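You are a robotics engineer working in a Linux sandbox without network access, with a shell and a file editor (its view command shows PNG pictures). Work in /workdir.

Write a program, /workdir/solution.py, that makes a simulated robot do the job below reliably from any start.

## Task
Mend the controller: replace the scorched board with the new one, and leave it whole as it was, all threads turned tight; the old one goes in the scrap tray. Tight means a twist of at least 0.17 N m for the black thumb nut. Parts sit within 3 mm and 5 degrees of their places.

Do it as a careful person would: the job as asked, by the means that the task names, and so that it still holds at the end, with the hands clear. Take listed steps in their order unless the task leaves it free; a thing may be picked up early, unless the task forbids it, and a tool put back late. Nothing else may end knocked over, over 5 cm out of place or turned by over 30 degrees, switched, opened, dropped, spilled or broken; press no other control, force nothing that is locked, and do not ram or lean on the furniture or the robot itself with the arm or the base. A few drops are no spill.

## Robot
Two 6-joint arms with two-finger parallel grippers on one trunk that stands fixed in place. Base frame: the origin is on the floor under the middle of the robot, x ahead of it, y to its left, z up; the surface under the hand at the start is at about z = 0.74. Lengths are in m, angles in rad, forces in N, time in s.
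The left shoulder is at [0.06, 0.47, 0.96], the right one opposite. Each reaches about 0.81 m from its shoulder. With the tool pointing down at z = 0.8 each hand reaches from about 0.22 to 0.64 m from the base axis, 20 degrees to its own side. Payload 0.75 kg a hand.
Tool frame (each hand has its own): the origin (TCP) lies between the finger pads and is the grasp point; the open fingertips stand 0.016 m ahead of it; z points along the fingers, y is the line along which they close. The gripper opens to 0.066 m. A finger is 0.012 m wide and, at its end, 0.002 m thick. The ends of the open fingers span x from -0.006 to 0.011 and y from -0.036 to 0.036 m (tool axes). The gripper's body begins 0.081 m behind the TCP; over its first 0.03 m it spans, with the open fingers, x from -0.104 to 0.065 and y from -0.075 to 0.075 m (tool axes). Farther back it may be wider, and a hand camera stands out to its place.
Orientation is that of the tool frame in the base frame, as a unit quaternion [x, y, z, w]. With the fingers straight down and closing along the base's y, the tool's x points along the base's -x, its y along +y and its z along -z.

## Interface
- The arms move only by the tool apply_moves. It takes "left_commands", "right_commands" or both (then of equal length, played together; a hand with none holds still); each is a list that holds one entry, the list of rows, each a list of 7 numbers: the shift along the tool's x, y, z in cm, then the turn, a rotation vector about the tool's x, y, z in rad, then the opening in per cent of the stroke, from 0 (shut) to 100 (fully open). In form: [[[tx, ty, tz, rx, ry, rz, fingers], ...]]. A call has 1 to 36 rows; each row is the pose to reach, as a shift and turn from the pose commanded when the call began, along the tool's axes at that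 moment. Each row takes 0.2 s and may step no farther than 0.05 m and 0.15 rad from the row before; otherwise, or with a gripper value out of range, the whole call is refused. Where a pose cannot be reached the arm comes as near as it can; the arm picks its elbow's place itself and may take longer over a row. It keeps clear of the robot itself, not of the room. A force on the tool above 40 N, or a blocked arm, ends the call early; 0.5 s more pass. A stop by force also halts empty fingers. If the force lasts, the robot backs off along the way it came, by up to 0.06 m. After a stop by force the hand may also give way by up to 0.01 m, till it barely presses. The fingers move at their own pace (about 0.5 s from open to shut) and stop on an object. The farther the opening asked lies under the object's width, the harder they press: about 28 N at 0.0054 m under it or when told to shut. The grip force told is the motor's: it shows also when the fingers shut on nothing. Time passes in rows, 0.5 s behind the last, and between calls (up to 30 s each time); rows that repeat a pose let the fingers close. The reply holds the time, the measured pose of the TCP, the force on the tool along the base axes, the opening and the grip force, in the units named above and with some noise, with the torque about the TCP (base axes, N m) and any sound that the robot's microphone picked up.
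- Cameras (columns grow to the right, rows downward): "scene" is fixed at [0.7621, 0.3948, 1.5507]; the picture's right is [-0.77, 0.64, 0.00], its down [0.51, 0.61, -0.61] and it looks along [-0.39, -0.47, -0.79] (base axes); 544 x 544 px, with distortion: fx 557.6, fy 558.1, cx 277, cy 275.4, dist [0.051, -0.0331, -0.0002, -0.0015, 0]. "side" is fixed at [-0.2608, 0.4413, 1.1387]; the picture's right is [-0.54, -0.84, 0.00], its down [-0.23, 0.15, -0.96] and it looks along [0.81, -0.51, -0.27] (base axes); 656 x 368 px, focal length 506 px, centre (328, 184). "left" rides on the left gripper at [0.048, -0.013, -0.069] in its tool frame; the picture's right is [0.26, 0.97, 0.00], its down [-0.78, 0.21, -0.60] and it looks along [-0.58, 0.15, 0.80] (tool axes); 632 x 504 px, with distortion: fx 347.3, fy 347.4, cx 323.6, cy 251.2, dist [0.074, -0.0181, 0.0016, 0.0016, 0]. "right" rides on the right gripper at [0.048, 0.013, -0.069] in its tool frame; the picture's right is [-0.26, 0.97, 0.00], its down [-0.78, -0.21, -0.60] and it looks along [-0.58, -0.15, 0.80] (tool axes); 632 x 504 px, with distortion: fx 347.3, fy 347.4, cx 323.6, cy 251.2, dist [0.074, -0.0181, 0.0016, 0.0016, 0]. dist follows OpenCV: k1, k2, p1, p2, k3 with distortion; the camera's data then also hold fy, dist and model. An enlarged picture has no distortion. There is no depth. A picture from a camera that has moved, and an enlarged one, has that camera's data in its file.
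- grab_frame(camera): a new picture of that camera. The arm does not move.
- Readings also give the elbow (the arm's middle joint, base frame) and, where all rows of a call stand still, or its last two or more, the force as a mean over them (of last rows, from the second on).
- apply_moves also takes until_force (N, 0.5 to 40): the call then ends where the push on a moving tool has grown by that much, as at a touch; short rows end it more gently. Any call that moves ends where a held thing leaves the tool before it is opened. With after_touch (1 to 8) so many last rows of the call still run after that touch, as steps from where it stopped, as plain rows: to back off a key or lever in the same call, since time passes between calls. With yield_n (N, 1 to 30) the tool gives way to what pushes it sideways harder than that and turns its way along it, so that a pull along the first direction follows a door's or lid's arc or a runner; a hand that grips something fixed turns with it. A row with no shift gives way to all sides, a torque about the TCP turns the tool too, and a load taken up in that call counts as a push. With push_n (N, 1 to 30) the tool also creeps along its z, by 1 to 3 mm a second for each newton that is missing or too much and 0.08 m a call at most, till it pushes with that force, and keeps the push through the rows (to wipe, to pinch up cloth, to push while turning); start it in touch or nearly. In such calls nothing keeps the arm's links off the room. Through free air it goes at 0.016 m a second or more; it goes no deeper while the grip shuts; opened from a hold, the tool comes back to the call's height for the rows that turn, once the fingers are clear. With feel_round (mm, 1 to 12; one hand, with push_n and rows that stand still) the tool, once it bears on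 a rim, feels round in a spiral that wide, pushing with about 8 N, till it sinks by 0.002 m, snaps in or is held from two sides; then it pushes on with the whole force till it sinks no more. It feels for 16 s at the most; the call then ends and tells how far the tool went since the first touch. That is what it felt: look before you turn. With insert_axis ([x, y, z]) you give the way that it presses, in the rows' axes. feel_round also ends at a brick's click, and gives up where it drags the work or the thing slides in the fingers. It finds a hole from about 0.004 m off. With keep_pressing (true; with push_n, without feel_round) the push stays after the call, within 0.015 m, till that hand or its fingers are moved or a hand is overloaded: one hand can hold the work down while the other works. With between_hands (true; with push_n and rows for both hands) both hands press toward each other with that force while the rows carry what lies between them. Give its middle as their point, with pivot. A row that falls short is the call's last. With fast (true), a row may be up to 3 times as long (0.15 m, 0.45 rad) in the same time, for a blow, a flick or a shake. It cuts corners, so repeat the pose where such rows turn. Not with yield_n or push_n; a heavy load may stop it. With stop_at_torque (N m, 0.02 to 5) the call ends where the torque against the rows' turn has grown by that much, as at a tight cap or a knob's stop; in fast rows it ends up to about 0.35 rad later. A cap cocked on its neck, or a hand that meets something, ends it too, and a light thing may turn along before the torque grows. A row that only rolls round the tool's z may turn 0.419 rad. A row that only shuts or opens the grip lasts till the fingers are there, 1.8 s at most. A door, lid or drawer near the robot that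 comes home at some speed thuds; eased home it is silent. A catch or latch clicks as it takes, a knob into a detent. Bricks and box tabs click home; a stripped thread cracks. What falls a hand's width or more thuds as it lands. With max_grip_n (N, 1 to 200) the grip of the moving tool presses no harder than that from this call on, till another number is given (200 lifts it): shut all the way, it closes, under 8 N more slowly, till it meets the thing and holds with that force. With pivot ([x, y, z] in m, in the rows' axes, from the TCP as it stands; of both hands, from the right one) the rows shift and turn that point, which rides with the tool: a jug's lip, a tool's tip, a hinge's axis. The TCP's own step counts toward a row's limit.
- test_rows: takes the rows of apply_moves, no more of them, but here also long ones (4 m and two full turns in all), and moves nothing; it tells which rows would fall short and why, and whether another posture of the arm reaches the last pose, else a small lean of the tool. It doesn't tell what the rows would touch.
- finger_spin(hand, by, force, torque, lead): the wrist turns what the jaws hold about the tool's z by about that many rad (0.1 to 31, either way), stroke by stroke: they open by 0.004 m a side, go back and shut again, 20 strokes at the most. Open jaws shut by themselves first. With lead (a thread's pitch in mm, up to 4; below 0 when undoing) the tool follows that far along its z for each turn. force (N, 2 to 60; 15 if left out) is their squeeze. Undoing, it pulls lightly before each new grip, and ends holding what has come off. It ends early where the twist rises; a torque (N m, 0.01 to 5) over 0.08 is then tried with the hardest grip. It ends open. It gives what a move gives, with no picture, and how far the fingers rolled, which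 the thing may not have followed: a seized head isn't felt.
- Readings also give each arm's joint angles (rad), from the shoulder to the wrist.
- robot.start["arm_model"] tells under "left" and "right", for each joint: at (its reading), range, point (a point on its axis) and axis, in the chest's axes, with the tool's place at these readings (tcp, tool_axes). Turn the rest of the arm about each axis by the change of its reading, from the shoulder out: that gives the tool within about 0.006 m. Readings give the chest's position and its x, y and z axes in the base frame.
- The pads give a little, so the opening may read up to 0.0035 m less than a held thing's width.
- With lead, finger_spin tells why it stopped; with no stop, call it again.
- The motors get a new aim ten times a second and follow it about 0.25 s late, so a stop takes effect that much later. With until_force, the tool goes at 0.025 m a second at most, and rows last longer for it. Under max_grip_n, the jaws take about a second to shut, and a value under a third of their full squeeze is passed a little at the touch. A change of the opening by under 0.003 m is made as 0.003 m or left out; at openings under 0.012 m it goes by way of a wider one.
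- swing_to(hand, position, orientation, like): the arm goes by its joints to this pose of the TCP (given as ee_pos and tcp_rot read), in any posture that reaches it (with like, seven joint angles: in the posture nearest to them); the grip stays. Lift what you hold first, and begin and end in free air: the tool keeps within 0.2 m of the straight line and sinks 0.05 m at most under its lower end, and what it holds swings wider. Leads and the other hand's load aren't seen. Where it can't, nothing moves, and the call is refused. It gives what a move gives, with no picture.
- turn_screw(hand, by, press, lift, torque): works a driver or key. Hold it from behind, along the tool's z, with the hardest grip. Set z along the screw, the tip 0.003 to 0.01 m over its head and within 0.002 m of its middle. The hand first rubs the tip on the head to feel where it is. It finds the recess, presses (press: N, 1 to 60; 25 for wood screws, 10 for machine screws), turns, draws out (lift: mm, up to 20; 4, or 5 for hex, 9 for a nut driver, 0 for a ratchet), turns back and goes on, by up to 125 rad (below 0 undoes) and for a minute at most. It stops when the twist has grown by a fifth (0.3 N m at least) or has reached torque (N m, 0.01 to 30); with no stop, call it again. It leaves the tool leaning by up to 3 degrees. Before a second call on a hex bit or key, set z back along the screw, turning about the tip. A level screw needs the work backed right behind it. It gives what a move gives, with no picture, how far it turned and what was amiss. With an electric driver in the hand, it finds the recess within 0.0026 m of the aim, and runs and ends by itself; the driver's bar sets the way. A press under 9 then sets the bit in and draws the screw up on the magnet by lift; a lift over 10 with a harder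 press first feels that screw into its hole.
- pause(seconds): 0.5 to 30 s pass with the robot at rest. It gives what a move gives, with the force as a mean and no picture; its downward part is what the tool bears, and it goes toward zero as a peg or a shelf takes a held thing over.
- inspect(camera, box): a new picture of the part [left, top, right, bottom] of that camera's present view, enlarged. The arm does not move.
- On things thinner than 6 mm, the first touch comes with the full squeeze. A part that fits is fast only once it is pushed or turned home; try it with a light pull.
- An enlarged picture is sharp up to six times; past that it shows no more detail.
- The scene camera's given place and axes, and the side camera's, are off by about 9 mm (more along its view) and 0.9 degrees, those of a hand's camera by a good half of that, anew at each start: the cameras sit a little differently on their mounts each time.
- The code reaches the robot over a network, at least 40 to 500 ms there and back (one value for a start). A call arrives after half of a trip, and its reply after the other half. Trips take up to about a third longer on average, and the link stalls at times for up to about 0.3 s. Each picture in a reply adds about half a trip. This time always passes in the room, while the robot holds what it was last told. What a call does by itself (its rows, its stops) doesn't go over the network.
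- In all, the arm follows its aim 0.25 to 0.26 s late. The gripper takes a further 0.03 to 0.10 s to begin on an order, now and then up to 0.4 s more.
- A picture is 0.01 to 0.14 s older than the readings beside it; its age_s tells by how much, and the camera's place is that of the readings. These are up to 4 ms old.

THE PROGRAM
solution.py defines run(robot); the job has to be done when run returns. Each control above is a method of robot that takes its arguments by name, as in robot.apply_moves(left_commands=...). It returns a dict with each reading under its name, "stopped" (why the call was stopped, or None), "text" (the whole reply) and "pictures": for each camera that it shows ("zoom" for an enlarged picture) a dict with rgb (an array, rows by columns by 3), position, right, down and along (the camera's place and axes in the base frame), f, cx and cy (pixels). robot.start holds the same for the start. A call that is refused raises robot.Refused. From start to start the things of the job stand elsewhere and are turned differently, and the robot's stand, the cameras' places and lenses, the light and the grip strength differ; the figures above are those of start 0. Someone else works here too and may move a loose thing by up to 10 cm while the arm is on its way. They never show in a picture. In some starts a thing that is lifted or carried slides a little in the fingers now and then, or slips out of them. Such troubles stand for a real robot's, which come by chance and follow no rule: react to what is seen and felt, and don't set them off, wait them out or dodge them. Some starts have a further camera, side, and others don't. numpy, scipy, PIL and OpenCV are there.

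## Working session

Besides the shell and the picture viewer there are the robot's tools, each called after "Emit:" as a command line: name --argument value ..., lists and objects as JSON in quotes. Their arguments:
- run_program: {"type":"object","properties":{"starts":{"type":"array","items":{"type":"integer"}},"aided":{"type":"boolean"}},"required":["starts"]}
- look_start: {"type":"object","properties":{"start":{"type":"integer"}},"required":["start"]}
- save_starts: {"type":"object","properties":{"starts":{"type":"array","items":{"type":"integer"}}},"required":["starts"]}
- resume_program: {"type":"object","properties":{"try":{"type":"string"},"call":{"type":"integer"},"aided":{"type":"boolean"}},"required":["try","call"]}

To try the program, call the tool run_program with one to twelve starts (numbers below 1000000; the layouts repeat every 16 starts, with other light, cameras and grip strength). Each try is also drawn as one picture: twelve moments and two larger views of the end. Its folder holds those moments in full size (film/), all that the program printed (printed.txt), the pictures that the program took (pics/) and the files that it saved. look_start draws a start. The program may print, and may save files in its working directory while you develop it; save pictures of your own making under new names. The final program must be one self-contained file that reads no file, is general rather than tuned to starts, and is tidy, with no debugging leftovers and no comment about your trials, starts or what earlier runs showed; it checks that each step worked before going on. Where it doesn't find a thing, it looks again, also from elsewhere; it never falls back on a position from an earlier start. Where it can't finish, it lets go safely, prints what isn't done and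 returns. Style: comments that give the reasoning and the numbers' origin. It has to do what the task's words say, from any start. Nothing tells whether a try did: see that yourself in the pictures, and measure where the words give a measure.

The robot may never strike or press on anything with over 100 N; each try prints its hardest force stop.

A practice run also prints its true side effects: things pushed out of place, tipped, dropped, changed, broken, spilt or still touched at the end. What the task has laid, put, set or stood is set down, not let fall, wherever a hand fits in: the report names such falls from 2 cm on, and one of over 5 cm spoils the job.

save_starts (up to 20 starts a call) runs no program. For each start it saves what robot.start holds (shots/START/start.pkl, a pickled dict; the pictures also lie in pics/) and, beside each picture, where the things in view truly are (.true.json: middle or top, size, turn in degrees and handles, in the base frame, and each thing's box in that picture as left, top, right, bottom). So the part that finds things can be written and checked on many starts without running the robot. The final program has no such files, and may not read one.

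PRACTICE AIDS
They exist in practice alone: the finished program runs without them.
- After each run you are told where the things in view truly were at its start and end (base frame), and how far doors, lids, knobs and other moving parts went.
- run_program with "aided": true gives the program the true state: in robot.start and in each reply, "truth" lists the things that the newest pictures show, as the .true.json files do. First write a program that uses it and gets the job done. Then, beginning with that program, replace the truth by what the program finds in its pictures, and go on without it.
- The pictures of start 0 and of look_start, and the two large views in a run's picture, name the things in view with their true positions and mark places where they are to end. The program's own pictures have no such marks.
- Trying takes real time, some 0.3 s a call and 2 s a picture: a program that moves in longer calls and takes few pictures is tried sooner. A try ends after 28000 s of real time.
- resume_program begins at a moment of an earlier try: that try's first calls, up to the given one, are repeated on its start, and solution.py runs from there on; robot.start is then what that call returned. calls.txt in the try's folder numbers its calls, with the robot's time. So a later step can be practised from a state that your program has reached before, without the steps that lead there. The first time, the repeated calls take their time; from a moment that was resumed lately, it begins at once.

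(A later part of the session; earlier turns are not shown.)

View /tmp/sc2.png

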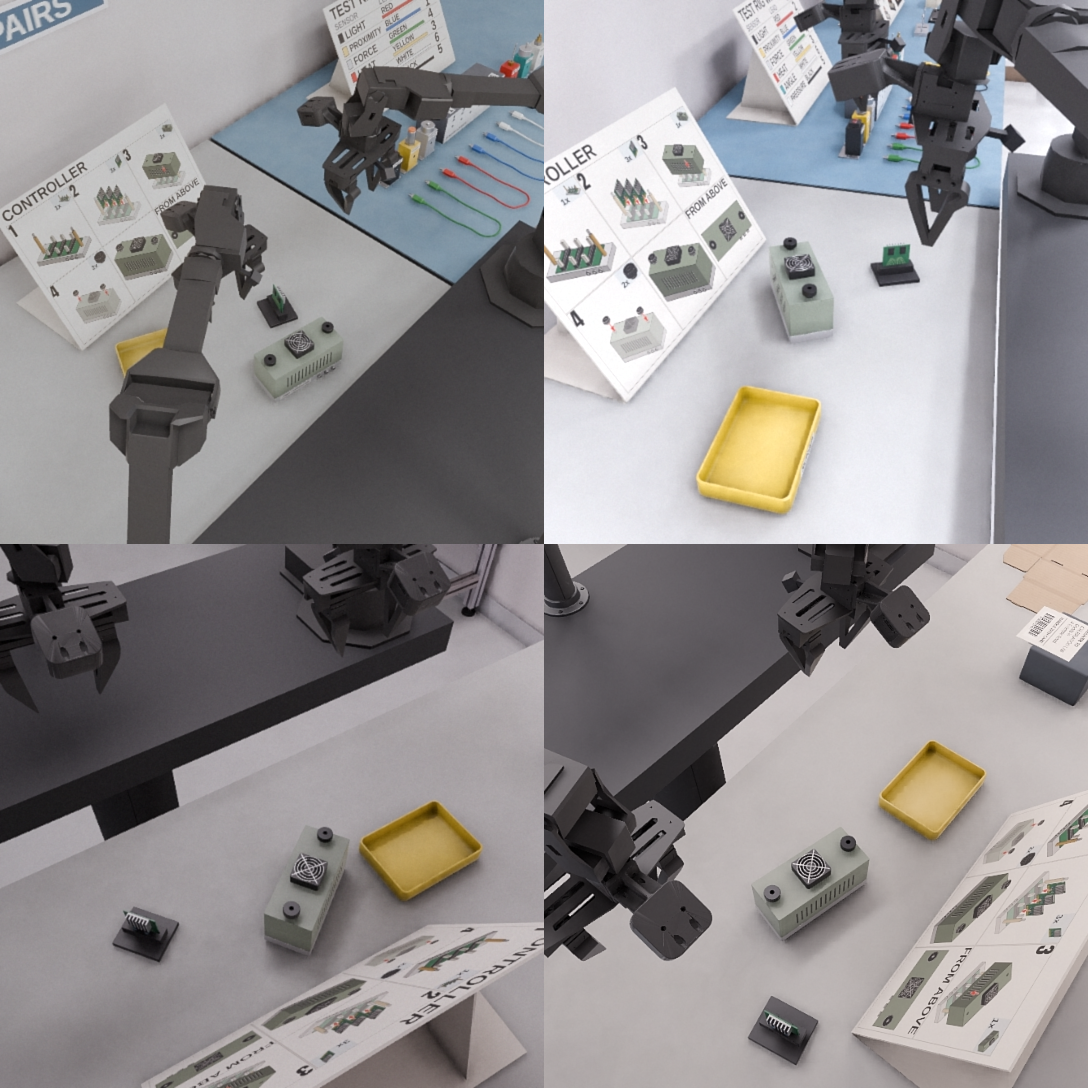

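View /tmp/sc3.png

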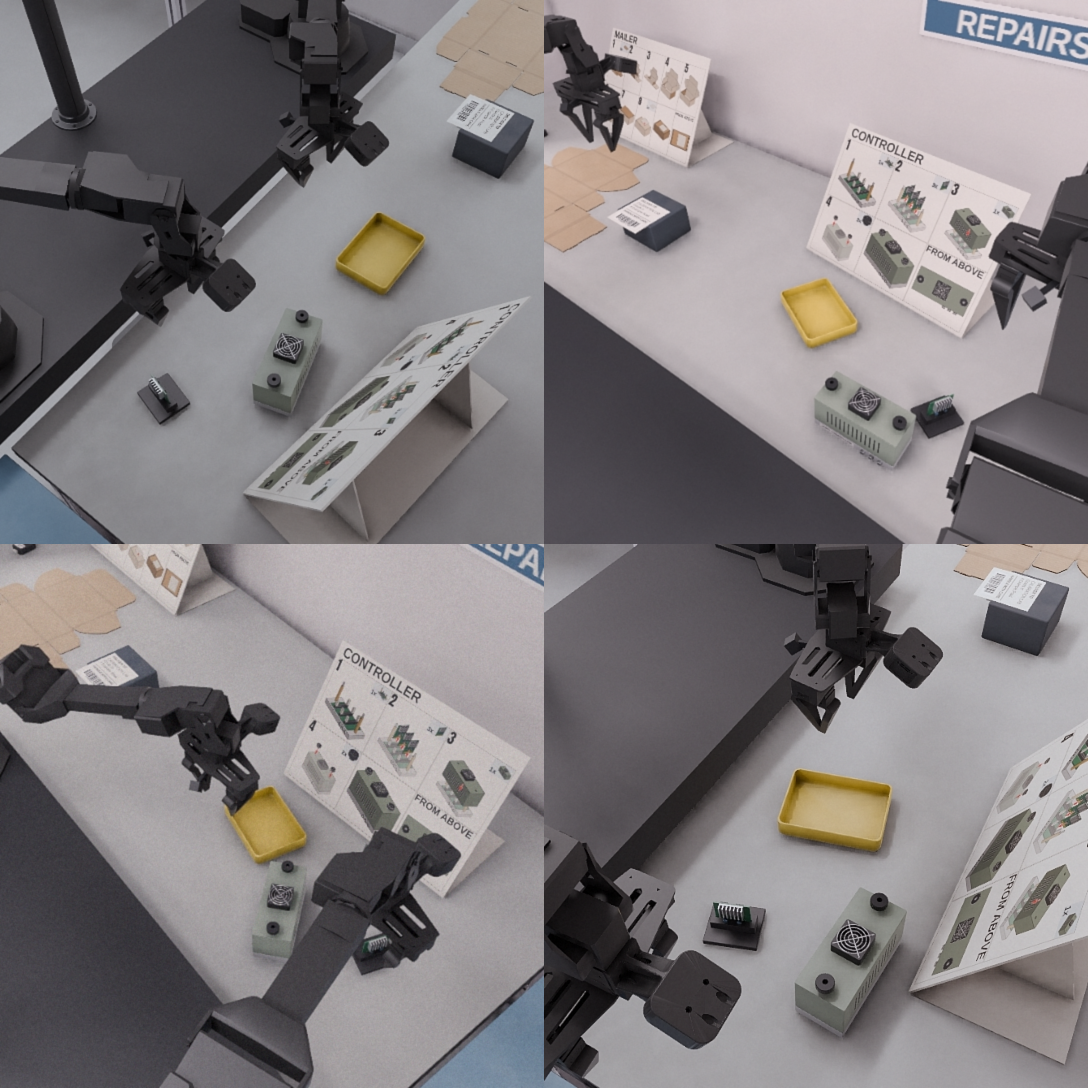

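```bash
cd /workdir; python3 -c "
import json,pickle,glob
import numpy as np
for i in range(13,16):
    seen={}
    for f in sorted(glob.glob(f'shots/{i}/pics/*.true.json')):
        for t in json.load(open(f))['things']:
            seen[(t['name'],tuple(t.get('centre',t.get('top',[0]))))]=t
    d=pickle.load(open(f'shots/{i}/start.pkl','rb'))
    print('---',i,list(d['pictures']),d['left_ee_pos'],d['right_ee_pos'],d['chest position'], d['pictures']['scene']['position'])
    for k in sorted(seen):
        t=seen[k]
        if k[0] in('scrap',): continue
        print('  ',k[0],k[1],t.get('size'),t.get('yaw'),t.get('tilt'))
"
cat > solution.py <<'E'
import numpy as np
from PIL import Image
def run(robot):
    def sv(r,n):
        Image.fromarray(np.asarray(r['pictures']['zoom']['rgb']).astype(np.uint8)).save(n+'.png')
        print(n,r['t'],{k:(v if k!='rgb' else v.shape) for k,v in r['pictures']['zoom'].items()})
    sv(robot.inspect(camera='scene',box=[300,160,544,480]),'leaflet')
    sv(robot.inspect(camera='scene',box=[330,190,450,310]),'leaflet1')
    sv(robot.inspect(camera='scene',box=[140,285,250,395]),'ctl')
    sv(robot.inspect(camera='scene',box=[250,335,340,425]),'rest')
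    print(dir(robot))
    r=robot.apply_moves(right_commands=[[[0,0,0,0,0,0,100]]])
    print(r['text']); print(r.keys(), r['pictures'].keys())
E
```

```text
--- 13 ['scene', 'right', 'left', 'side'] [0.3958, 0.4705, 1.0366] [0.3489, -0.4063, 1.103] [0.0002, -0.0001, 0.96] [-0.1196 -0.4552  1.5311]
   black thumb nut (0.323, -0.145, 0.821) [0.022, 0.022, 0.014] -88.0 0
   black thumb nut (0.327, -0.271, 0.821) [0.022, 0.022, 0.014] -88.0 0
   board (0.422, -0.299, 0.773) [0.012, 0.046, 0.05] -120.0 2
   card rest (0.424, -0.296, 0.751) [0.06, 0.07, 0.022] -120.0 0
   controller base (0.325, -0.208, 0.78) [0.152, 0.066, 0.081] -88.0 0
   fan hood (0.325, -0.208, 0.791) [0.152, 0.066, 0.075] -88.0 0
   label (0.443, 0.5, 0.815) [0.1, 0.1, 0.0] -90.0 0
   label feeder (0.476, 0.5, 0.777) [0.12, 0.118, 0.075] -90.0 0
   mailer right back ear (0.46, 0.745, 0.741) None None None
   mailer right front ear (0.255, 0.745, 0.741) None None None
   mailer right inner wall (0.357, 0.653, 0.741) None None None
   mailer right lid wing (0.564, 0.754, 0.741) None None None
   mailer right outer wall (0.357, 0.734, 0.741) None None None
   mailer right wall top (0.357, 0.693, 0.741) None None None
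--- 14 ['scene', 'right', 'left', 'side'] [0.3537, -0.0008, 0.9757] [0.3344, -0.3723, 1.0316] [0.0002, -0.0, 0.9599] [-0.0662 -0.6631  1.8697]
   black thumb nut (0.322, -0.182, 0.821) [0.022, 0.022, 0.014] -141.0 0
   black thumb nut (0.419, -0.102, 0.821) [0.022, 0.022, 0.014] -141.0 0
   board (0.454, -0.296, 0.773) [0.012, 0.046, 0.05] -109.0 2
   card rest (0.455, -0.292, 0.751) [0.06, 0.07, 0.022] -109.0 0
   controller base (0.37, -0.142, 0.78) [0.152, 0.066, 0.081] -141.0 0
   controller leaflet (0.712, -0.073, 0.873) [0.42, 0.193, 0.265] -86.0 0
   fan hood (0.37, -0.142, 0.791) [0.152, 0.066, 0.075] -141.0 0
   scrap tray (0.481, 0.041, 0.754) [0.15, 0.11, 0.028] 78.0 0
--- 15 ['scene', 'right', 'left', 'side'] [0.354, 0.01, 0.9763] [0.401, -0.4335, 1.0164] [-0.0001, -0.0001, 0.9599] [ 0.6522 -0.5717  1.5689]
   black thumb nut (0.486, -0.242, 0.821) [0.022, 0.022, 0.014] -92.0 0
   black thumb nut (0.49, -0.116, 0.821) [0.022, 0.022, 0.014] -92.0 0
   board (0.327, -0.198, 0.773) [0.012, 0.046, 0.05] -69.0 2
   card rest (0.326, -0.194, 0.751) [0.06, 0.07, 0.022] -69.0 0
   controller base (0.488, -0.179, 0.78) [0.152, 0.066, 0.081] -92.0 0
   controller leaflet (0.646, 0.049, 0.873) [0.42, 0.193, 0.265] -87.0 0
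   fan hood (0.488, -0.179, 0.791) [0.152, 0.066, 0.075] -92.0 0
   scrap tray (0.348, 0.037, 0.754) [0.15, 0.11, 0.028] -163.0 0
```

Emit:
run_program --starts '[1]'

```text
start 1: the program crashed; ended at 0 s after 1 calls; force stops 0; side effects: none; picture: runs/002_start1/film.png
truly, at the start (base frame, m): controller base middle [0.309, -0.042, 0.78], turned -54.0 degrees; fan hood middle [0.309, -0.042, 0.791], turned -54.0 degrees; board middle [0.463, -0.153, 0.773], turned -77.0 degrees; black thumb nut middle [0.272, 0.009, 0.821], turned -54.0 degrees; black thumb nut middle [0.345, -0.093, 0.821], turned -54.0 degrees; scrap top [0.445, 0.23, 0.744], turned -90.0 degrees; card rest middle [0.462, -0.149, 0.751], turned -77.0 degrees; scrap tray middle [0.445, 0.23, 0.754], turned -90.0 degrees; controller leaflet middle [0.685, -0.123, 0.873], turned -72.0 degrees
truly, at the end (base frame, m): controller base middle [0.309, -0.042, 0.78], turned -54.0 degrees; fan hood middle [0.309, -0.042, 0.791], turned -54.0 degrees; board middle [0.463, -0.153, 0.773], turned -77.0 degrees; black thumb nut middle [0.272, 0.009, 0.821], turned -54.0 degrees; black thumb nut middle [0.345, -0.093, 0.821], turned -54.0 degrees; scrap top [0.445, 0.23, 0.744], turned -90.0 degrees; card rest middle [0.462, -0.149, 0.751], turned -77.0 degrees; scrap tray middle [0.445, 0.23, 0.754], turned -90.0 degrees; controller leaflet middle [0.685, -0.123, 0.873], turned -72.0 degrees
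Traceback (most recent call last):
  File "solution.py", line 7, in run
    sv(robot.inspect(camera='scene',box=[300,160,544,480]),'leaflet')
    ~~^^^^^^^^^^^^^^^^^^^^^^^^^^^^^^^^^^^^^^^^^^^^^^^^^^^^^^^^^^^^^^^
  File "solution.py", line 6, in sv
    print(n,r['t'],{k:(v if k!='rgb' else v.shape) for k,v in r['pictures']['zoom'].items()})
            ~^^^^^
KeyError: 't'
```

```bash
cd /workdir; cat > solution.py <<'E'
import numpy as np
from PIL import Image
def run(robot):
    def sv(r,n):
        Image.fromarray(np.asarray(r['pictures']['zoom']['rgb']).astype(np.uint8)).save(n+'.png')
        print(n,r.keys(),r['text'],{k:(v if k!='rgb' else v.shape) for k,v in r['pictures']['zoom'].items()})
    sv(robot.inspect(camera='scene',box=[300,160,544,480]),'leaflet')
    sv(robot.inspect(camera='scene',box=[330,190,450,310]),'leaflet1')
    sv(robot.inspect(camera='scene',box=[140,285,250,395]),'ctl')
    sv(robot.inspect(camera='scene',box=[250,335,340,425]),'rest')
    print(dir(robot))
    r=robot.apply_moves(right_commands=[[[0,0,0,0,0,0,100]]])
    print(r['text']); print(r.keys(), r['pictures'].keys())
    r=robot.grab_frame(camera='right')
    print(r['text']); print(r.keys(), r['pictures'].keys())
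    r=robot.pause(seconds=0.5)
    print(r['text']); print(r.keys(), r['pictures'].keys())
    r=robot.test_rows(right_commands=[[[0,0,10,0,0,0,100],[-50,0,10,0,0,0,100]]])
    print(r)
E
```

```text
(no output)
```

Emit:
run_program --starts '[1]'

```text
start 1: the program ran to its end; ended at 3 s after 8 calls; force stops 0; side effects: none; picture: runs/003_start1/film.png
truly, at the start (base frame, m): controller base middle [0.309, -0.042, 0.78], turned -54.0 degrees; fan hood middle [0.309, -0.042, 0.791], turned -54.0 degrees; board middle [0.463, -0.153, 0.773], turned -77.0 degrees; black thumb nut middle [0.272, 0.009, 0.821], turned -54.0 degrees; black thumb nut middle [0.345, -0.093, 0.821], turned -54.0 degrees; scrap top [0.445, 0.23, 0.744], turned -90.0 degrees; card rest middle [0.462, -0.149, 0.751], turned -77.0 degrees; scrap tray middle [0.445, 0.23, 0.754], turned -90.0 degrees; controller leaflet middle [0.685, -0.123, 0.873], turned -72.0 degrees
truly, at the end (base frame, m): controller base middle [0.309, -0.042, 0.78], turned -54.0 degrees; fan hood middle [0.309, -0.042, 0.791], turned -54.0 degrees; board middle [0.463, -0.153, 0.773], turned -77.0 degrees; black thumb nut middle [0.272, 0.009, 0.821], turned -54.0 degrees; black thumb nut middle [0.345, -0.093, 0.821], turned -54.0 degrees; scrap top [0.445, 0.23, 0.744], turned -90.0 degrees; card rest middle [0.462, -0.149, 0.751], turned -77.0 degrees; scrap tray middle [0.445, 0.23, 0.754], turned -90.0 degrees; controller leaflet middle [0.685, -0.123, 0.873], turned -72.0 degrees
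t_contact_force: [1.0, 0.7, 0.3]
right_mean force: [1.12, 0.72, 0.69]
right_moment: [-0.09, 0.09, -0.02]
right_width: 0.0661
right_grasp_force: 0.1
right_joint angles: [0.766, 0.354, 0.0, 1.358, -0.002, 1.442, 0.764]
right_elbow: [0.1751, -0.3589, 1.221]
right joints allow a turn about the tool's z of: [2.269, -3.665]
chest position: [0.0, -0.0002, 0.9599]
chest axes: [[1.0, 0.0, 0.0], [0.0, 1.0, 0.0], [0.0, 0.0, 1.0]]
dict_keys(['stopped', 'text', 't', 'left_ee_pos', 'left_tcp_rot', 'left_contact_force', 'left_mean force', 'left_moment', 'left_width', 'left_grasp_force', 'left_joint angles', 'left_elbow', 'right_ee_pos', 'right_tcp_rot', 'right_contact_force', 'right_mean force', 'right_moment', 'right_width', 'right_grasp_force', 'right_joint angles', 'right_elbow', "right joints allow a turn about the tool's z of", 'chest position', 'chest axes', 'pictures']) dict_keys([])
taken
dict_keys(['stopped', 'text', 'taken', 'pictures']) dict_keys(['right'])
t: 3.0
left_ee_pos: [0.334, 0.1175, 0.979]
left_tcp_rot: [0.001, 1.0, 0.004, -0.004]
left_contact_force: [1.1, -0.4, 1.2]
left_mean force: [0.6, -0.77, 0.41]
left_moment: [0.08, 0.06, 0.02]
left_width: 0.0661
left_grasp_force: 0.1
left_joint angles: [0.909, 0.326, 0.0, 1.401, 0.0, 1.426, 0.908]
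left_elbow: [0.1541, 0.3499, 1.2248]
right_ee_pos: [0.3881, -0.1553, 0.9784]
right_tcp_rot: [0.0, 1.0, -0.005, -0.003]
right_contact_force: [1.1, -0.2, 1.1]
right_mean force: [0.96, 0.69, 0.58]
right_moment: [-0.03, 0.08, 0.03]
right_width: 0.0661
right_grasp_force: 0.2
right_joint angles: [0.766, 0.354, 0.0, 1.358, -0.002, 1.442, 0.764]
right_elbow: [0.1751, -0.3589, 1.221]
chest position: [0.0, -0.0002, 0.9599]
chest axes: [[1.0, 0.0, 0.0], [0.0, 1.0, 0.0], [0.0, 0.0, 1.0]]
dict_keys(['stopped', 'text', 't', 'left_ee_pos', 'left_tcp_rot', 'left_contact_force', 'left_mean force', 'left_moment', 'left_width', 'left_grasp_force', 'left_joint angles', 'left_elbow', 'right_ee_pos', 'right_tcp_rot', 'right_contact_force', 'right_mean force', 'right_moment', 'right_width', 'right_grasp_force', 'right_joint angles', 'right_elbow', 'chest position', 'chest axes', 'pictures']) dict_keys([])
{'stopped': None, 'text': 'right hand would fall short: row 2 (row 2: the arm is stretched; short by 0.328 m and 0.0 rad; no clear posture reaches the last pose from here)', 'right hand would fall short': 'row 2 (row 2: the arm is stretched; short by 0.328 m and 0.0 rad; no clear posture reaches the last pose from here)', 'pictures': {}}
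```

```bash
cd /workdir; ls -R runs/003_start1; head -20 runs/003_start1/printed.txt; cat runs/003_start1/calls.txt
```

```text
runs/003_start1:
calls.txt
ctl.png
film
film.png
leaflet.png
leaflet1.png
pics
printed.txt
rest.png
solution.py

runs/003_start1/film:
00_0s.png
01_0s.png
02_0s.png
03_0s.png
04_0s.png
05_0s.png
06_3s.png
07_3s.png
08_3s.png
09_3s.png
10_3s.png
11_3s.png

runs/003_start1/pics:
000_left.json
000_left.png
000_right.json
000_right.png
000_scene.json
000_scene.png
000_side.json
000_side.png
001_zoom.json
001_zoom.png
002_zoom.json
002_zoom.png
003_zoom.json
003_zoom.png
004_zoom.json
004_zoom.png
006_right.json
006_right.png
leaflet dict_keys(['stopped', 'text', '1.71 times; it has an f, cx and cy of its own', 'pictures']) 1.71 times; it has an f, cx and cy of its own {'position': array([ 0.3122, -0.9919,  1.6576]), 'right': array([ 0.9889, -0.1484,  0.    ]), 'down': array([-0.0911, -0.6072, -0.7893]), 'along': array([ 0.1171,  0.7806, -0.614 ]), 'f': 1240.2, 'cx': 74.5, 'cy': 196.4, 'age_s': 0.104, 'rgb': (544, 544, 3)}
leaflet1 dict_keys(['stopped', 'text', '4.54 times; it has an f, cx and cy of its own', 'pictures']) 4.54 times; it has an f, cx and cy of its own {'position': array([ 0.3122, -0.9919,  1.6576]), 'right': array([ 0.9889, -0.1484,  0.    ]), 'down': array([-0.0911, -0.6072, -0.7893]), 'along': array([ 0.1171,  0.7806, -0.614 ]), 'f': 3299.3, 'cx': -240.3, 'cy': 387.0, 'age_s': 0.049, 'rgb': (544, 544, 3)}
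ctl dict_keys(['stopped', 'text', '4.95 times; it has an f, cx and cy of its own', 'pictures']) 4.95 times; it has an f, cx and cy of its own {'position': array([ 0.3122, -0.9919,  1.6576]), 'right': array([ 0.9889, -0.1484,  0.    ]), 'down': array([-0.0911, -0.6072, -0.7893]), 'along': array([ 0.1171,  0.7806, -0.614 ]), 'f': 3600.8, 'cx': 677.0, 'cy': -47.4, 'age_s': 0.099, 'rgb': (544, 544, 3)}
rest dict_keys(['stopped', 'text', '6.05 times; it has an f, cx and cy of its own', 'pictures']) 6.05 times; it has an f, cx and cy of its own {'position': array([ 0.3122, -0.9919,  1.6576]), 'right': array([ 0.9889, -0.1484,  0.    ]), 'down': array([-0.0911, -0.6072, -0.7893]), 'along': array([ 0.1171,  0.7806, -0.614 ]), 'f': 4398.1, 'cx': 162.9, 'cy': -359.8, 'age_s': 0.081, 'rgb': (544, 544, 3)}
['Refused', '__class__', '__delattr__', '__dict__', '__dir__', '__doc__', '__eq__', '__firstlineno__', '__format__', '__ge__', '__getattr__', '__getattribute__', '__getstate__', '__gt__', '__hash__', '__init__', '__init_subclass__', '__le__', '__lt__', '__module__', '__ne__', '__new__', '__reduce__', '__reduce_ex__', '__repr__', '__setattr__', '__sizeof__', '__static_attributes__', '__str__', '__subclasshook__', '__weakref__', '_answer', '_n', 'start']
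t: 1.9
left_ee_pos: [0.334, 0.1175, 0.979]
left_tcp_rot: [0.001, 1.0, 0.004, -0.004]
left_contact_force: [0.9, -1.9, 1.2]
left_mean force: [0.69, -0.67, 0.73]
left_moment: [0.06, 0.07, 0.02]
left_width: 0.0661
left_grasp_force: 0.0
left_joint angles: [0.909, 0.326, 0.0, 1.4, 0.0, 1.428, 0.908]
left_elbow: [0.1541, 0.3499, 1.2248]
right_ee_pos: [0.3881, -0.1553, 0.9784]
right_tcp_rot: [0.0, 1.0, -0.005, -0.003]
right_contact_force: [1.0, 0.7, 0.3]
right_mean force: [1.12, 0.72, 0.69]
right_moment: [-0.09, 0.09, -0.02]
1 0.1 s inspect
2 0.3 s inspect
3 0.6 s inspect
4 0.8 s inspect
5 1.9 s apply_moves
6 1.9 s grab_frame
7 3.0 s pause
8 3.1 s test_rows
```

View /workdir/runs/003_start1/leaflet.png

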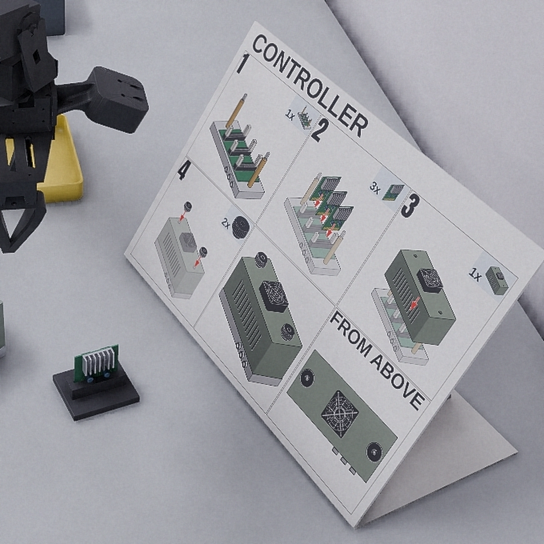

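View /tmp/a.png

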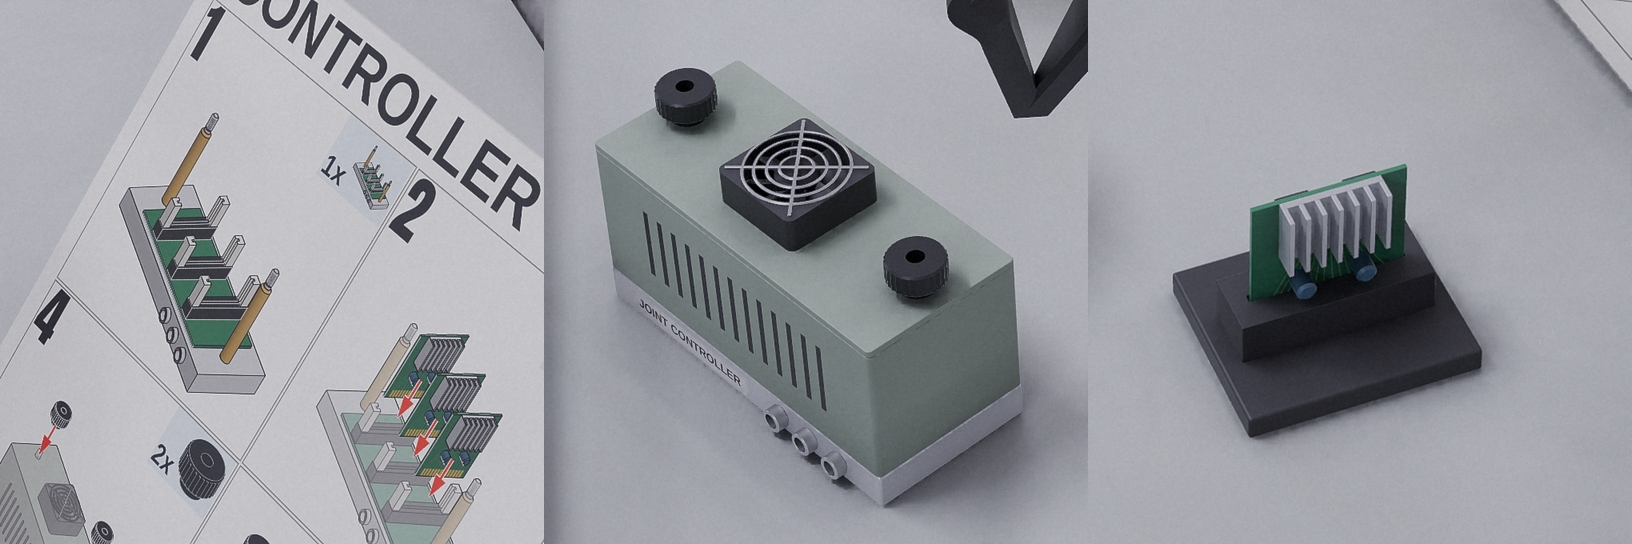

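```bash
mkdir -p /workdir/dev && cd /workdir/dev && cat > xlib.py <<'E'
import numpy as np, pickle, cv2, time
from scipy.spatial.transform import Rotation as Rot
np.set_printoptions(precision=4, suppress=True, linewidth=200)
def pose(R=np.eye(3),p=(0,0,0)):
    T=np.eye(4);T[:3,:3]=R;T[:3,3]=p;return T
def inv(T):
    return pose(T[:3,:3].T,-T[:3,:3].T@T[:3,3])
def rv(v): return Rot.from_rotvec(v).as_matrix()
def lg(R): return Rot.from_matrix(R).as_rotvec()
def Rz(a): return rv([0,0,a])
DOWN=np.diag([-1.,1,-1])
def down(p,yaw=0.): return pose(Rz(yaw)@DOWN,p)
class X:
    def __init__(s,robot):
        s.rb=robot;s.r=robot.start;s.log=[];s.n=0
        s.cmd={h:s.meas(h) for h in('left','right')}
        s.g={h:min(100,s.r[h+'_width']/0.066*100) for h in('left','right')}
    def meas(s,h): return pose(Rot.from_quat(s.r[h+'_tcp_rot']).as_matrix(),s.r[h+'_ee_pos'])
    def show(s,h,tag=''):
        r=s.r;M=s.meas(h);C=s.cmd[h]
        print(tag,'t',r['t'],'p',M[:3,3],'err mm',(M[:3,3]-C[:3,3])*1e3,'rot deg',np.degrees(lg(M[:3,:3]@C[:3,:3].T)).round(2),'F',r[h+'_contact_force'],'M',r[h+'_moment'],'w',r[h+'_width'],r[h+'_grasp_force'],'q',r[h+'_joint angles'],'stop',r['stopped'])
    def extra(s):
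        return [l for l in s.r['text'].split('\n') if not l.startswith(('left_','right_','chest','t:'))]
    def go(s,h,T,g=None,step=0.03,astep=0.12,hold=0,**kw):
        C=s.cmd[h];D=inv(C)@T;w=lg(D[:3,:3]);d=D[:3,3]
        n=int(max(1,np.ceil(np.linalg.norm(d)/step),np.ceil(np.linalg.norm(w)/astep)))
        if n+hold>36:
            s.go(h,C@pose(rv(w/2),d/2),g,step,astep);return s.go(h,T,g,step,astep,hold,**kw)
        if g is not None:s.g[h]=g
        rows=[[*map(float,d*100*k/n),*map(float,w*k/n),float(s.g[h])] for k in range(1,n+1)]
        rows+=[rows[-1]]*hold
        s.r=s.rb.apply_moves(**{h+'_commands':[rows]},**kw)
        s.cmd[h]=T.copy()
        if s.r['stopped']: s.cmd[h]=s.meas(h)
        return s.r
    def reach(s,h,T,it=2,**kw):
        s.go(h,T if not hasattr(s,'off'+h) else getattr(s,'off'+h)(T),**kw)
        for i in range(it):
            M=s.meas(h);C=s.cmd[h]
            s.go(h,pose(T[:3,:3]@M[:3,:3].T@C[:3,:3],C[:3,3]+T[:3,3]-M[:3,3]))
    def pic(s,cam,name,box=None):
        r=s.rb.grab_frame(camera=cam) if box is None else s.rb.inspect(camera=cam,box=[int(b) for b in box])
        p=dict(r['pictures'][cam if box is None else 'zoom'])
        p['cam']=cam;p['read']={k:v for k,v in s.r.items() if k not in('pictures','text')};p['truth']=r.get('truth');p['box']=box
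        pickle.dump(p,open(name+'.pkl','wb'))
        cv2.imwrite(name+'.png',np.asarray(p['rgb'])[:,:,::-1])
        return p
E
cat > mk.sh <<'E'
#!/bin/bash
cat "$@" > /workdir/solution.py
E
chmod +x mk.sh
cat > e1.py <<'E'
def run(robot):
    x=X(robot);h='right'
    x.go('left',down([0.33,0.40,1.02]))
    x.show('left')
    # fingers against the bare table
    x.go(h,down([0.33,-0.33,0.85]),hold=2);x.show(h,'a')
    x.pic(h,'f100')
    x.pic(h,'f100a',[150,150,300,270]);x.pic(h,'f100b',[380,100,530,220])
    for g in (60,30,0):
        x.go(h,x.cmd[h],g=g,hold=3);x.show(h,'g');x.pic(h,'f%d'%g)
    x.pic(h,'f0a',[260,130,410,250])
    x.go(h,x.cmd[h],g=100,hold=3)
    # small steps
    T=x.cmd[h].copy()
    for ax in range(3):
        for d in (1,1,1,1,1,1,-1,-1,-1,-1,-1,-1):
            T[ax,3]+=d*0.001;x.go(h,T);x.show(h,'ax%d %d'%(ax,d))
    yaw=np.radians(-54+90)
    c=np.array([0.309,-0.042,0])
    k=0
    for dy,dz,dx in ((0,0.95,-0.08),(0,0.90,-0.04),(0.063,0.87,0),(-0.063,0.87,0),(0,0.87,0)):
        p=c+Rz(yaw)@[dx,dy,dz]
        if k==0: x.go(h,down([0.33,-0.33,0.95]))
        x.go(h,down(p,yaw));x.show(h,'v');x.reach(h,down(p,yaw));x.show(h,'v+');x.pic(h,'v%d'%k);k+=1
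    for a in (-1.57,1.57):
        p=c+[0,0,0.92]+Rz(yaw+a)@[-0.05,0,0]
        x.go(h,down(p,yaw));x.reach(h,down(p,yaw+a));x.show(h,'v+');x.pic(h,'v%d'%k);k+=1
    x.pic('scene','s0')
E
./mk.sh xlib.py e1.py
```

```text
(no output)
```

Emit:
run_program --starts '[1]' --aided true

```text
start 1: the program ran to its end; ended at 76 s after 86 calls; force stops 0; side effects: none; picture: runs/004_start1/film.png
truly, at the start (base frame, m): controller base middle [0.309, -0.042, 0.78], turned -54.0 degrees; fan hood middle [0.309, -0.042, 0.791], turned -54.0 degrees; board middle [0.463, -0.153, 0.773], turned -77.0 degrees; black thumb nut middle [0.272, 0.009, 0.821], turned -54.0 degrees; black thumb nut middle [0.345, -0.093, 0.821], turned -54.0 degrees; scrap top [0.445, 0.23, 0.744], turned -90.0 degrees; card rest middle [0.462, -0.149, 0.751], turned -77.0 degrees; scrap tray middle [0.445, 0.23, 0.754], turned -90.0 degrees; controller leaflet middle [0.685, -0.123, 0.873], turned -72.0 degrees
truly, at the end (base frame, m): controller base middle [0.309, -0.042, 0.78], turned -54.0 degrees; fan hood middle [0.309, -0.042, 0.791], turned -54.0 degrees; board middle [0.463, -0.153, 0.773], turned -77.0 degrees; black thumb nut middle [0.272, 0.009, 0.821], turned -54.0 degrees; black thumb nut middle [0.345, -0.093, 0.821], turned -54.0 degrees; scrap top [0.445, 0.23, 0.744], turned -90.0 degrees; card rest middle [0.462, -0.149, 0.751], turned -77.0 degrees; label middle [0.443, 0.6, 0.815], turned -90.0 degrees; scrap tray middle [0.445, 0.23, 0.754], turned -90.0 degrees; label feeder middle [0.476, 0.6, 0.777], turned -90.0 degrees; controller leaflet middle [0.685, -0.123, 0.873], turned -72.0 degrees; mailer right inner wall middle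 [0.357, 0.753, 0.741], turned to 0.0 degrees (shut 90.0, open 0.0)
truly, parts that move: mailer right inner wall turns from 90 (shut) to 0 (open) degrees: 0 at the start, 0 to 0 on the way, 0 at the end
9526] err mm [ 0.9214 -3.8772  2.6   ] rot deg [ 0.5  -0.44 -0.25] F [-2.8, -3.9, -1.4] M [0.05, -0.08, -0.02] w 0.0661 0.1 q [1.115, 0.244, 0.0, 1.611, -0.003, 1.276, 0.492] stop None
v+ t 46.1 p [ 0.2441 -0.088   0.9507] err mm [ 0.8641 -1.0315  4.    ] rot deg [ 0.07 -0.58  0.04] F [0.2, -1.6, 0.8] M [-0.11, 0.03, -0.02] w 0.0661 0.0 q [1.122, 0.267, 0.0, 1.587, 0.0, 1.293, 0.489] stop None
v t 47.4 p [ 0.2741 -0.0672  0.9044] err mm [-2.5393 -1.6886  4.4   ] rot deg [-0.4   0.11 -0.11] F [-2.5, -4.0, -0.2] M [-0.1, 0.06, 0.01] w 0.0661 0.0 q [1.082, 0.421, 0.0, 1.51, -0.002, 1.218, 0.456] stop None
v+ t 49.7 p [ 0.2779 -0.065   0.8991] err mm [0.582  1.1342 5.3   ] rot deg [ 0.43 -0.58  0.  ] F [-1.9, -2.7, 0.1] M [0.13, -0.08, 0.01] w 0.0661 0.1 q [1.079, 0.433, 0.0, 1.51, -0.002, 1.199, 0.445] stop None
v t 51.0 p [0.2733 0.0072 0.8741] err mm [ 1.3305 -1.7681  4.1   ] rot deg [-0.04 -0.25  0.36] F [-2.3, -6.6, 0.3] M [0.09, -0.05, 0.01] w 0.0661 0.0 q [1.152, 0.675, 0.0, 1.176, -0.003, 1.29, 0.52] stop None
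v+ t 53.3 p [0.2724 0.0093 0.8694] err mm [ 2.6914 -1.1042  4.7   ] rot deg [-0.11 -0.4  -0.14] F [-1.7, -2.7, 1.0] M [-0.15, 0.05, 0.04] w 0.0661 0.1 q [1.154, 0.688, 0.0, 1.169, -0.002, 1.285, 0.529] stop None
v t 54.9 p [ 0.3443 -0.092   0.8602] err mm [-1.7305  0.9681 -9.8   ] rot deg [-1.44  0.74  0.  ] F [3.6, 4.4, -1.4] M [-0.08, 0.13, -0.01] w 0.0661 0.0 q [0.929, 0.543, 0.0, 1.461, -0.005, 1.164, 0.3] stop None
v+ t 57.2 p [ 0.3473 -0.0942  0.87  ] err mm [ 0.8086 -1.8958 -9.9   ] rot deg [-1.23  0.81  0.11] F [1.8, 1.5, -1.9] M [0.08, -0.01, -0.02] w 0.0661 0.0 q [0.918, 0.513, 0.0, 1.48, 0.0, 1.148, 0.288] stop None
v t 58.7 p [ 0.3116 -0.0428  0.8737] err mm [ 2.6 -0.8  3.7] rot deg [ 0.14 -0.44  0.22] F [-2.2, -5.4, -0.5] M [0.16, -0.06, 0.01] w 0.0661 0.2 q [1.04, 0.579, 0.0, 1.351, -0.005, 1.208, 0.41] stop None
v+ t 61.0 p [ 0.309  -0.0419  0.8706] err mm [2.7 0.1 6.4] rot deg [ 0.1  -0.69 -0.25] F [-0.2, 0.2, 1.2] M [-0.13, 0.01, 0.03] w 0.0661 0.0 q [1.044, 0.585, 0.0, 1.351, -0.002, 1.208, 0.417] stop None
v+ t 67.2 p [ 0.2789 -0.0004  0.9199] err mm [1.3644 0.8177 6.3   ] rot deg [ 0.36 -0.57 -0.04] F [-0.1, -0.4, 1.1] M [-0.02, -0.04, 0.01] w 0.0661 0.0 q [1.133, 0.616, 0.0, 1.124, 0.003, 1.4, 2.072] stop None
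v+ t 75.6 p [ 0.3391 -0.0825  0.9196] err mm [  0.9289  -0.2773 -11.5   ] rot deg [-1.28  0.52 -0.07] F [3.7, 5.8, -0.1] M [-0.07, 0.12, -0.03] w 0.0661 0.0 q [0.948, 0.469, 0.0, 1.375, -0.002, 1.297, -1.253] stop None
```

```bash
cd /workdir/runs/004_start1; cut -c1-175 printed.txt | head -45; cat > /workdir/dev/mont.py <<'E'
import sys,cv2,numpy as np
def mont(files,out,cols=3,scale=1.0):
    a=[cv2.imread(f) if isinstance(f,str) else f for f in files]
    if scale!=1: a=[cv2.resize(i,None,fx=scale,fy=scale,interpolation=cv2.INTER_AREA) for i in a]
    H=max(i.shape[0] for i in a);W=max(i.shape[1] for i in a)
    a=[cv2.copyMakeBorder(i,0,H-i.shape[0],0,W-i.shape[1],0) for i in a]
    while len(a)%cols:a.append(a[0]*0)
    cv2.imwrite(out,np.vstack([np.hstack(a[i:i+cols]) for i in range(0,len(a),cols)]))
if __name__=='__main__':
    mont(sys.argv[3:],'/tmp/a.png',int(sys.argv[1]),float(sys.argv[2]))
E
python3 /workdir/dev/mont.py 3 0.8 f100.png f60.png f0.png f100a.png f100b.png f0a.png
```

```text
 t 2.6 p [0.3328 0.3986 1.0169] err mm [ 2.8 -1.4 -3.1] rot deg [-0.34  0.57  0.  ] F [3.4, -0.9, 1.2] M [-0.01, -0.13, 0.01] w 0.0661 0.0 q [0.25, -0.236, 0.0, 1.97, 0.009, 1
a t 5.2 p [ 0.3289 -0.3286  0.8473] err mm [-1.1  1.4 -2.7] rot deg [-0.11  0.92  0.23] F [3.2, 2.8, -1.3] M [-0.1, 0.11, 0.04] w 0.0661 0.1 q [0.48, 0.098, 0.0, 2.231, 0.009,
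g t 7.1 p [ 0.3288 -0.3287  0.8474] err mm [-1.2  1.3 -2.6] rot deg [-0.11  0.8   0.23] F [2.1, 1.2, -2.3] M [0.03, 0.07, 0.01] w 0.04 0.0 q [0.48, 0.096, 0.0, 2.231, 0.009, 0
g t 8.8 p [ 0.3288 -0.3289  0.8475] err mm [-1.2  1.1 -2.5] rot deg [-0.11  0.8   0.23] F [2.3, 1.9, -1.5] M [0.0, 0.05, -0.02] w 0.02 0.1 q [0.48, 0.096, 0.0, 2.231, 0.007, 0
g t 10.4 p [ 0.3289 -0.329   0.8475] err mm [-1.1  1.  -2.5] rot deg [-0.11  0.69  0.23] F [2.7, 1.9, -0.6] M [-0.06, 0.13, -0.02] w 0.0 24.4 q [0.48, 0.094, 0.0, 2.232, 0.007
ax0 1 t 13.2 p [ 0.3291 -0.3289  0.8476] err mm [-1.9  1.1 -2.4] rot deg [-0.11  0.57  0.23] F [0.5, 0.6, -1.3] M [-0.01, 0.06, -0.03] w 0.0661 0.0 q [0.48, 0.094, 0.0, 2.232,
ax0 1 t 14.0 p [ 0.3293 -0.3289  0.8477] err mm [-2.7  1.1 -2.3] rot deg [0.   0.57 0.23] F [-0.6, -0.1, -1.6] M [-0.04, 0.04, -0.05] w 0.0661 0.0 q [0.48, 0.094, 0.0, 2.232, 
ax0 1 t 14.7 p [ 0.3296 -0.3289  0.848 ] err mm [-3.4  1.1 -2. ] rot deg [0.   0.46 0.23] F [-1.6, -0.5, -1.5] M [0.01, -0.02, -0.05] w 0.0661 0.2 q [0.48, 0.094, 0.0, 2.232, 
ax0 1 t 15.5 p [ 0.3308 -0.3292  0.8484] err mm [-3.2  0.8 -1.6] rot deg [0.   0.34 0.23] F [-1.7, -0.2, -0.8] M [0.0, -0.01, -0.05] w 0.0661 0.1 q [0.476, 0.094, 0.0, 2.229, 
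ax0 1 t 16.3 p [ 0.3323 -0.329   0.8493] err mm [-2.7  1.  -0.7] rot deg [0.11 0.23 0.23] F [-1.7, -1.6, -1.6] M [0.03, -0.03, -0.04] w 0.0661 0.1 q [0.475, 0.094, 0.0, 2.225,
ax0 1 t 17.0 p [ 0.3329 -0.329   0.8496] err mm [-3.1  1.  -0.4] rot deg [0.23 0.11 0.23] F [-1.9, -1.0, -1.4] M [0.05, -0.08, -0.04] w 0.0661 0.1 q [0.475, 0.094, 0.0, 2.224,
ax0 -1 t 17.8 p [ 0.3331 -0.329   0.8498] err mm [-1.9  1.  -0.2] rot deg [0.23 0.11 0.23] F [-2.3, -1.2, -1.2] M [0.04, -0.05, -0.01] w 0.0661 0.1 q [0.475, 0.094, 0.0, 2.224
ax0 -1 t 18.6 p [ 0.3333 -0.3289  0.8498] err mm [-0.7  1.1 -0.2] rot deg [0.23 0.11 0.23] F [0.6, -0.6, -1.1] M [0.03, -0.01, -0.02] w 0.0661 0.0 q [0.475, 0.094, 0.0, 2.224,
ax0 -1 t 19.3 p [ 0.3333 -0.3289  0.8499] err mm [ 0.3  1.1 -0.1] rot deg [0.23 0.11 0.23] F [1.7, 0.9, -0.4] M [-0.03, -0.03, -0.02] w 0.0661 0.0 q [0.475, 0.093, 0.0, 2.224,
ax0 -1 t 20.1 p [ 0.333  -0.3289  0.8497] err mm [ 1.   1.1 -0.3] rot deg [0.23 0.11 0.23] F [2.8, 1.8, -0.9] M [0.0, 0.04, 0.02] w 0.0661 0.0 q [0.475, 0.093, 0.0, 2.224, 0.0
ax0 -1 t 20.9 p [ 0.3324 -0.3288  0.8495] err mm [ 1.4  1.2 -0.5] rot deg [0.11 0.23 0.23] F [3.6, 1.0, -0.6] M [-0.05, 0.07, -0.01] w 0.0661 0.1 q [0.476, 0.093, 0.0, 2.225, 
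ax0 -1 t 21.6 p [ 0.3313 -0.3292  0.8491] err mm [ 1.3  0.8 -0.9] rot deg [0.11 0.34 0.23] F [3.6, 0.9, -1.3] M [-0.01, 0.08, 0.0] w 0.0661 0.0 q [0.476, 0.093, 0.0, 2.229, 0.
ax1 1 t 22.4 p [ 0.3306 -0.3287  0.8486] err mm [ 0.6  0.3 -1.4] rot deg [0.11 0.34 0.23] F [3.8, 1.6, -0.3] M [-0.02, 0.06, 0.0] w 0.0661 0.0 q [0.478, 0.093, 0.0, 2.229, 0.0
ax1 1 t 23.2 p [ 0.3298 -0.3274  0.8485] err mm [-0.2  0.6 -1.5] rot deg [0.11 0.34 0.34] F [1.6, 1.5, -0.5] M [-0.02, 0.04, 0.0] w 0.0661 0.2 q [0.483, 0.093, 0.0, 2.229, 0.0
ax1 1 t 23.9 p [ 0.3297 -0.3273  0.8486] err mm [-0.3 -0.3 -1.4] rot deg [0.11 0.34 0.34] F [1.7, 1.2, -0.6] M [-0.04, 0.07, -0.03] w 0.0661 0.1 q [0.483, 0.093, 0.0, 2.231, 0
ax1 1 t 24.7 p [ 0.3293 -0.3264  0.8487] err mm [-0.7 -0.4 -1.3] rot deg [0.11 0.34 0.23] F [0.7, -0.2, -0.7] M [-0.02, 0.02, 0.0] w 0.0661 0.0 q [0.487, 0.093, 0.0, 2.231, 0.
ax1 1 t 25.5 p [ 0.3284 -0.3249  0.8489] err mm [-1.6  0.1 -1.1] rot deg [0.11 0.34 0.23] F [0.0, -0.6, -0.9] M [0.03, 0.0, -0.03] w 0.0661 0.0 q [0.494, 0.093, 0.0, 2.229, 0.
ax1 1 t 26.2 p [ 0.3285 -0.3246  0.849 ] err mm [-1.5 -0.6 -1. ] rot deg [0.11 0.34 0.23] F [-0.5, 0.1, -1.0] M [0.03, 0.0, -0.03] w 0.0661 0.0 q [0.494, 0.093, 0.0, 2.229, 0.
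ax1 -1 t 27.0 p [ 0.3286 -0.3245  0.8491] err mm [-1.4  0.5 -0.9] rot deg [0.11 0.34 0.23] F [-1.5, 0.0, -1.2] M [0.03, -0.02, -0.03] w 0.0661 0.2 q [0.494, 0.093, 0.0, 2.229,
ax1 -1 t 27.8 p [ 0.3286 -0.3245  0.8492] err mm [-1.4  1.5 -0.8] rot deg [0.11 0.34 0.23] F [0.5, 0.7, -1.5] M [-0.02, 0.0, -0.01] w 0.0661 0.0 q [0.494, 0.091, 0.0, 2.229, 0
ax1 -1 t 28.6 p [ 0.3289 -0.3249  0.8492] err mm [-1.1  2.1 -0.8] rot deg [0.11 0.23 0.23] F [1.0, 0.9, -1.1] M [0.03, -0.01, -0.03] w 0.0661 0.0 q [0.492, 0.091, 0.0, 2.229, 
ax1 -1 t 29.3 p [ 0.3296 -0.326   0.8494] err mm [-0.4  2.  -0.6] rot deg [0.11 0.23 0.34] F [2.2, 1.6, 0.3] M [0.02, 0.0, -0.01] w 0.0661 0.0 q [0.489, 0.091, 0.0, 2.229, 0.0
ax1 -1 t 30.1 p [ 0.3296 -0.3261  0.8494] err mm [-0.4  2.9 -0.6] rot deg [0.11 0.23 0.34] F [1.3, 1.7, -1.6] M [0.02, 0.03, -0.02] w 0.0661 0.0 q [0.489, 0.091, 0.0, 2.229, 0
ax1 -1 t 30.9 p [ 0.3302 -0.3275  0.8493] err mm [ 0.2  2.5 -0.7] rot deg [0.11 0.23 0.34] F [2.6, 1.4, -1.1] M [-0.02, 0.06, -0.02] w 0.0661 0.1 q [0.483, 0.091, 0.0, 2.229, 
ax2 1 t 31.6 p [ 0.3302 -0.3276  0.8493] err mm [ 0.2  2.4 -1.7] rot deg [0.11 0.34 0.34] F [2.6, 0.9, -1.0] M [0.03, -0.08, -0.02] w 0.0661 0.1 q [0.482, 0.091, 0.0, 2.231, 0
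ax2 1 t 32.4 p [ 0.3297 -0.3279  0.8493] err mm [-0.3  2.1 -2.7] rot deg [0.   0.34 0.34] F [2.5, 1.3, -1.7] M [0.13, -0.14, -0.02] w 0.0661 0.1 q [0.482, 0.091, 0.0, 2.231, 0
ax2 1 t 33.1 p [ 0.3291 -0.3283  0.8493] err mm [-0.9  1.7 -3.7] rot deg [-0.11  0.46  0.34] F [1.6, 0.5, -2.7] M [0.01, -0.11, 0.0] w 0.0661 0.2 q [0.482, 0.091, 0.0, 2.231, 
ax2 1 t 33.9 p [ 0.3289 -0.3284  0.8495] err mm [-1.1  1.6 -4.5] rot deg [-0.11  0.57  0.34] F [1.5, 1.0, -1.9] M [0.11, -0.15, -0.05] w 0.0661 0.1 q [0.482, 0.089, 0.0, 2.231
ax2 1 t 34.7 p [ 0.3286 -0.3286  0.8504] err mm [-1.4  1.4 -4.6] rot deg [-0.11  0.57  0.34] F [2.1, 0.5, -2.7] M [0.07, -0.14, 0.0] w 0.0661 0.0 q [0.482, 0.087, 0.0, 2.231, 
ax2 1 t 35.4 p [ 0.3282 -0.3288  0.8514] err mm [-1.8  1.2 -4.6] rot deg [-0.11  0.69  0.23] F [1.6, 1.1, -3.5] M [0.11, -0.13, 0.0] w 0.0661 0.1 q [0.482, 0.084, 0.0, 2.231, 
ax2 -1 t 36.2 p [ 0.328  -0.3289  0.8516] err mm [-2.   1.1 -3.4] rot deg [-0.23  0.69  0.23] F [1.1, 1.2, -1.6] M [0.07, -0.02, -0.02] w 0.0661 0.1 q [0.482, 0.084, 0.0, 2.23
ax2 -1 t 37.0 p [ 0.3281 -0.3289  0.8518] err mm [-1.9  1.1 -2.2] rot deg [-0.11  0.69  0.23] F [0.2, 0.3, -1.2] M [-0.05, 0.13, 0.01] w 0.0661 0.0 q [0.482, 0.082, 0.0, 2.229
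ax2 -1 t 37.7 p [ 0.3282 -0.3289  0.8518] err mm [-1.8  1.1 -1.2] rot deg [-0.11  0.69  0.23] F [1.6, 0.6, -0.8] M [-0.09, 0.12, -0.02] w 0.0661 0.0 q [0.482, 0.082, 0.0, 2.22
ax2 -1 t 38.5 p [ 0.3292 -0.3284  0.8518] err mm [-0.8  1.6 -0.2] rot deg [0.   0.23 0.23] F [1.4, 0.9, -0.4] M [-0.07, 0.13, -0.04] w 0.0661 0.0 q [0.482, 0.082, 0.0, 2.231, 
ax2 -1 t 39.3 p [ 0.3292 -0.3285  0.8517] err mm [-0.8  1.5  0.7] rot deg [0.   0.23 0.23] F [2.5, 0.6, -0.3] M [-0.06, 0.11, -0.04] w 0.0661 0.1 q [0.482, 0.082, 0.0, 2.231, 
ax2 -1 t 40.0 p [ 0.3304 -0.3279  0.8517] err mm [0.4 2.1 1.7] rot deg [0.23 0.   0.23] F [1.0, 1.1, 1.3] M [-0.06, 0.1, -0.02] w 0.0661 0.1 q [0.482, 0.082, 0.0, 2.231, 0.005
v t 43.8 p [ 0.2452 -0.0929  0.9526] err mm [ 0.9214 -3.8772  2.6   ] rot deg [ 0.5  -0.44 -0.25] F [-2.8, -3.9, -1.4] M [0.05, -0.08, -0.02] w 0.0661 0.1 q [1.115, 0.244, 0.0
v+ t 46.1 p [ 0.2441 -0.088   0.9507] err mm [ 0.8641 -1.0315  4.    ] rot deg [ 0.07 -0.58  0.04] F [0.2, -1.6, 0.8] M [-0.11, 0.03, -0.02] w 0.0661 0.0 q [1.122, 0.267, 0.0,
v t 47.4 p [ 0.2741 -0.0672  0.9044] err mm [-2.5393 -1.6886  4.4   ] rot deg [-0.4   0.11 -0.11] F [-2.5, -4.0, -0.2] M [-0.1, 0.06, 0.01] w 0.0661 0.0 q [1.082, 0.421, 0.0, 
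v+ t 49.7 p [ 0.2779 -0.065   0.8991] err mm [0.582  1.1342 5.3   ] rot deg [ 0.43 -0.58  0.  ] F [-1.9, -2.7, 0.1] M [0.13, -0.08, 0.01] w 0.0661 0.1 q [1.079, 0.433, 0.0, 1.
```

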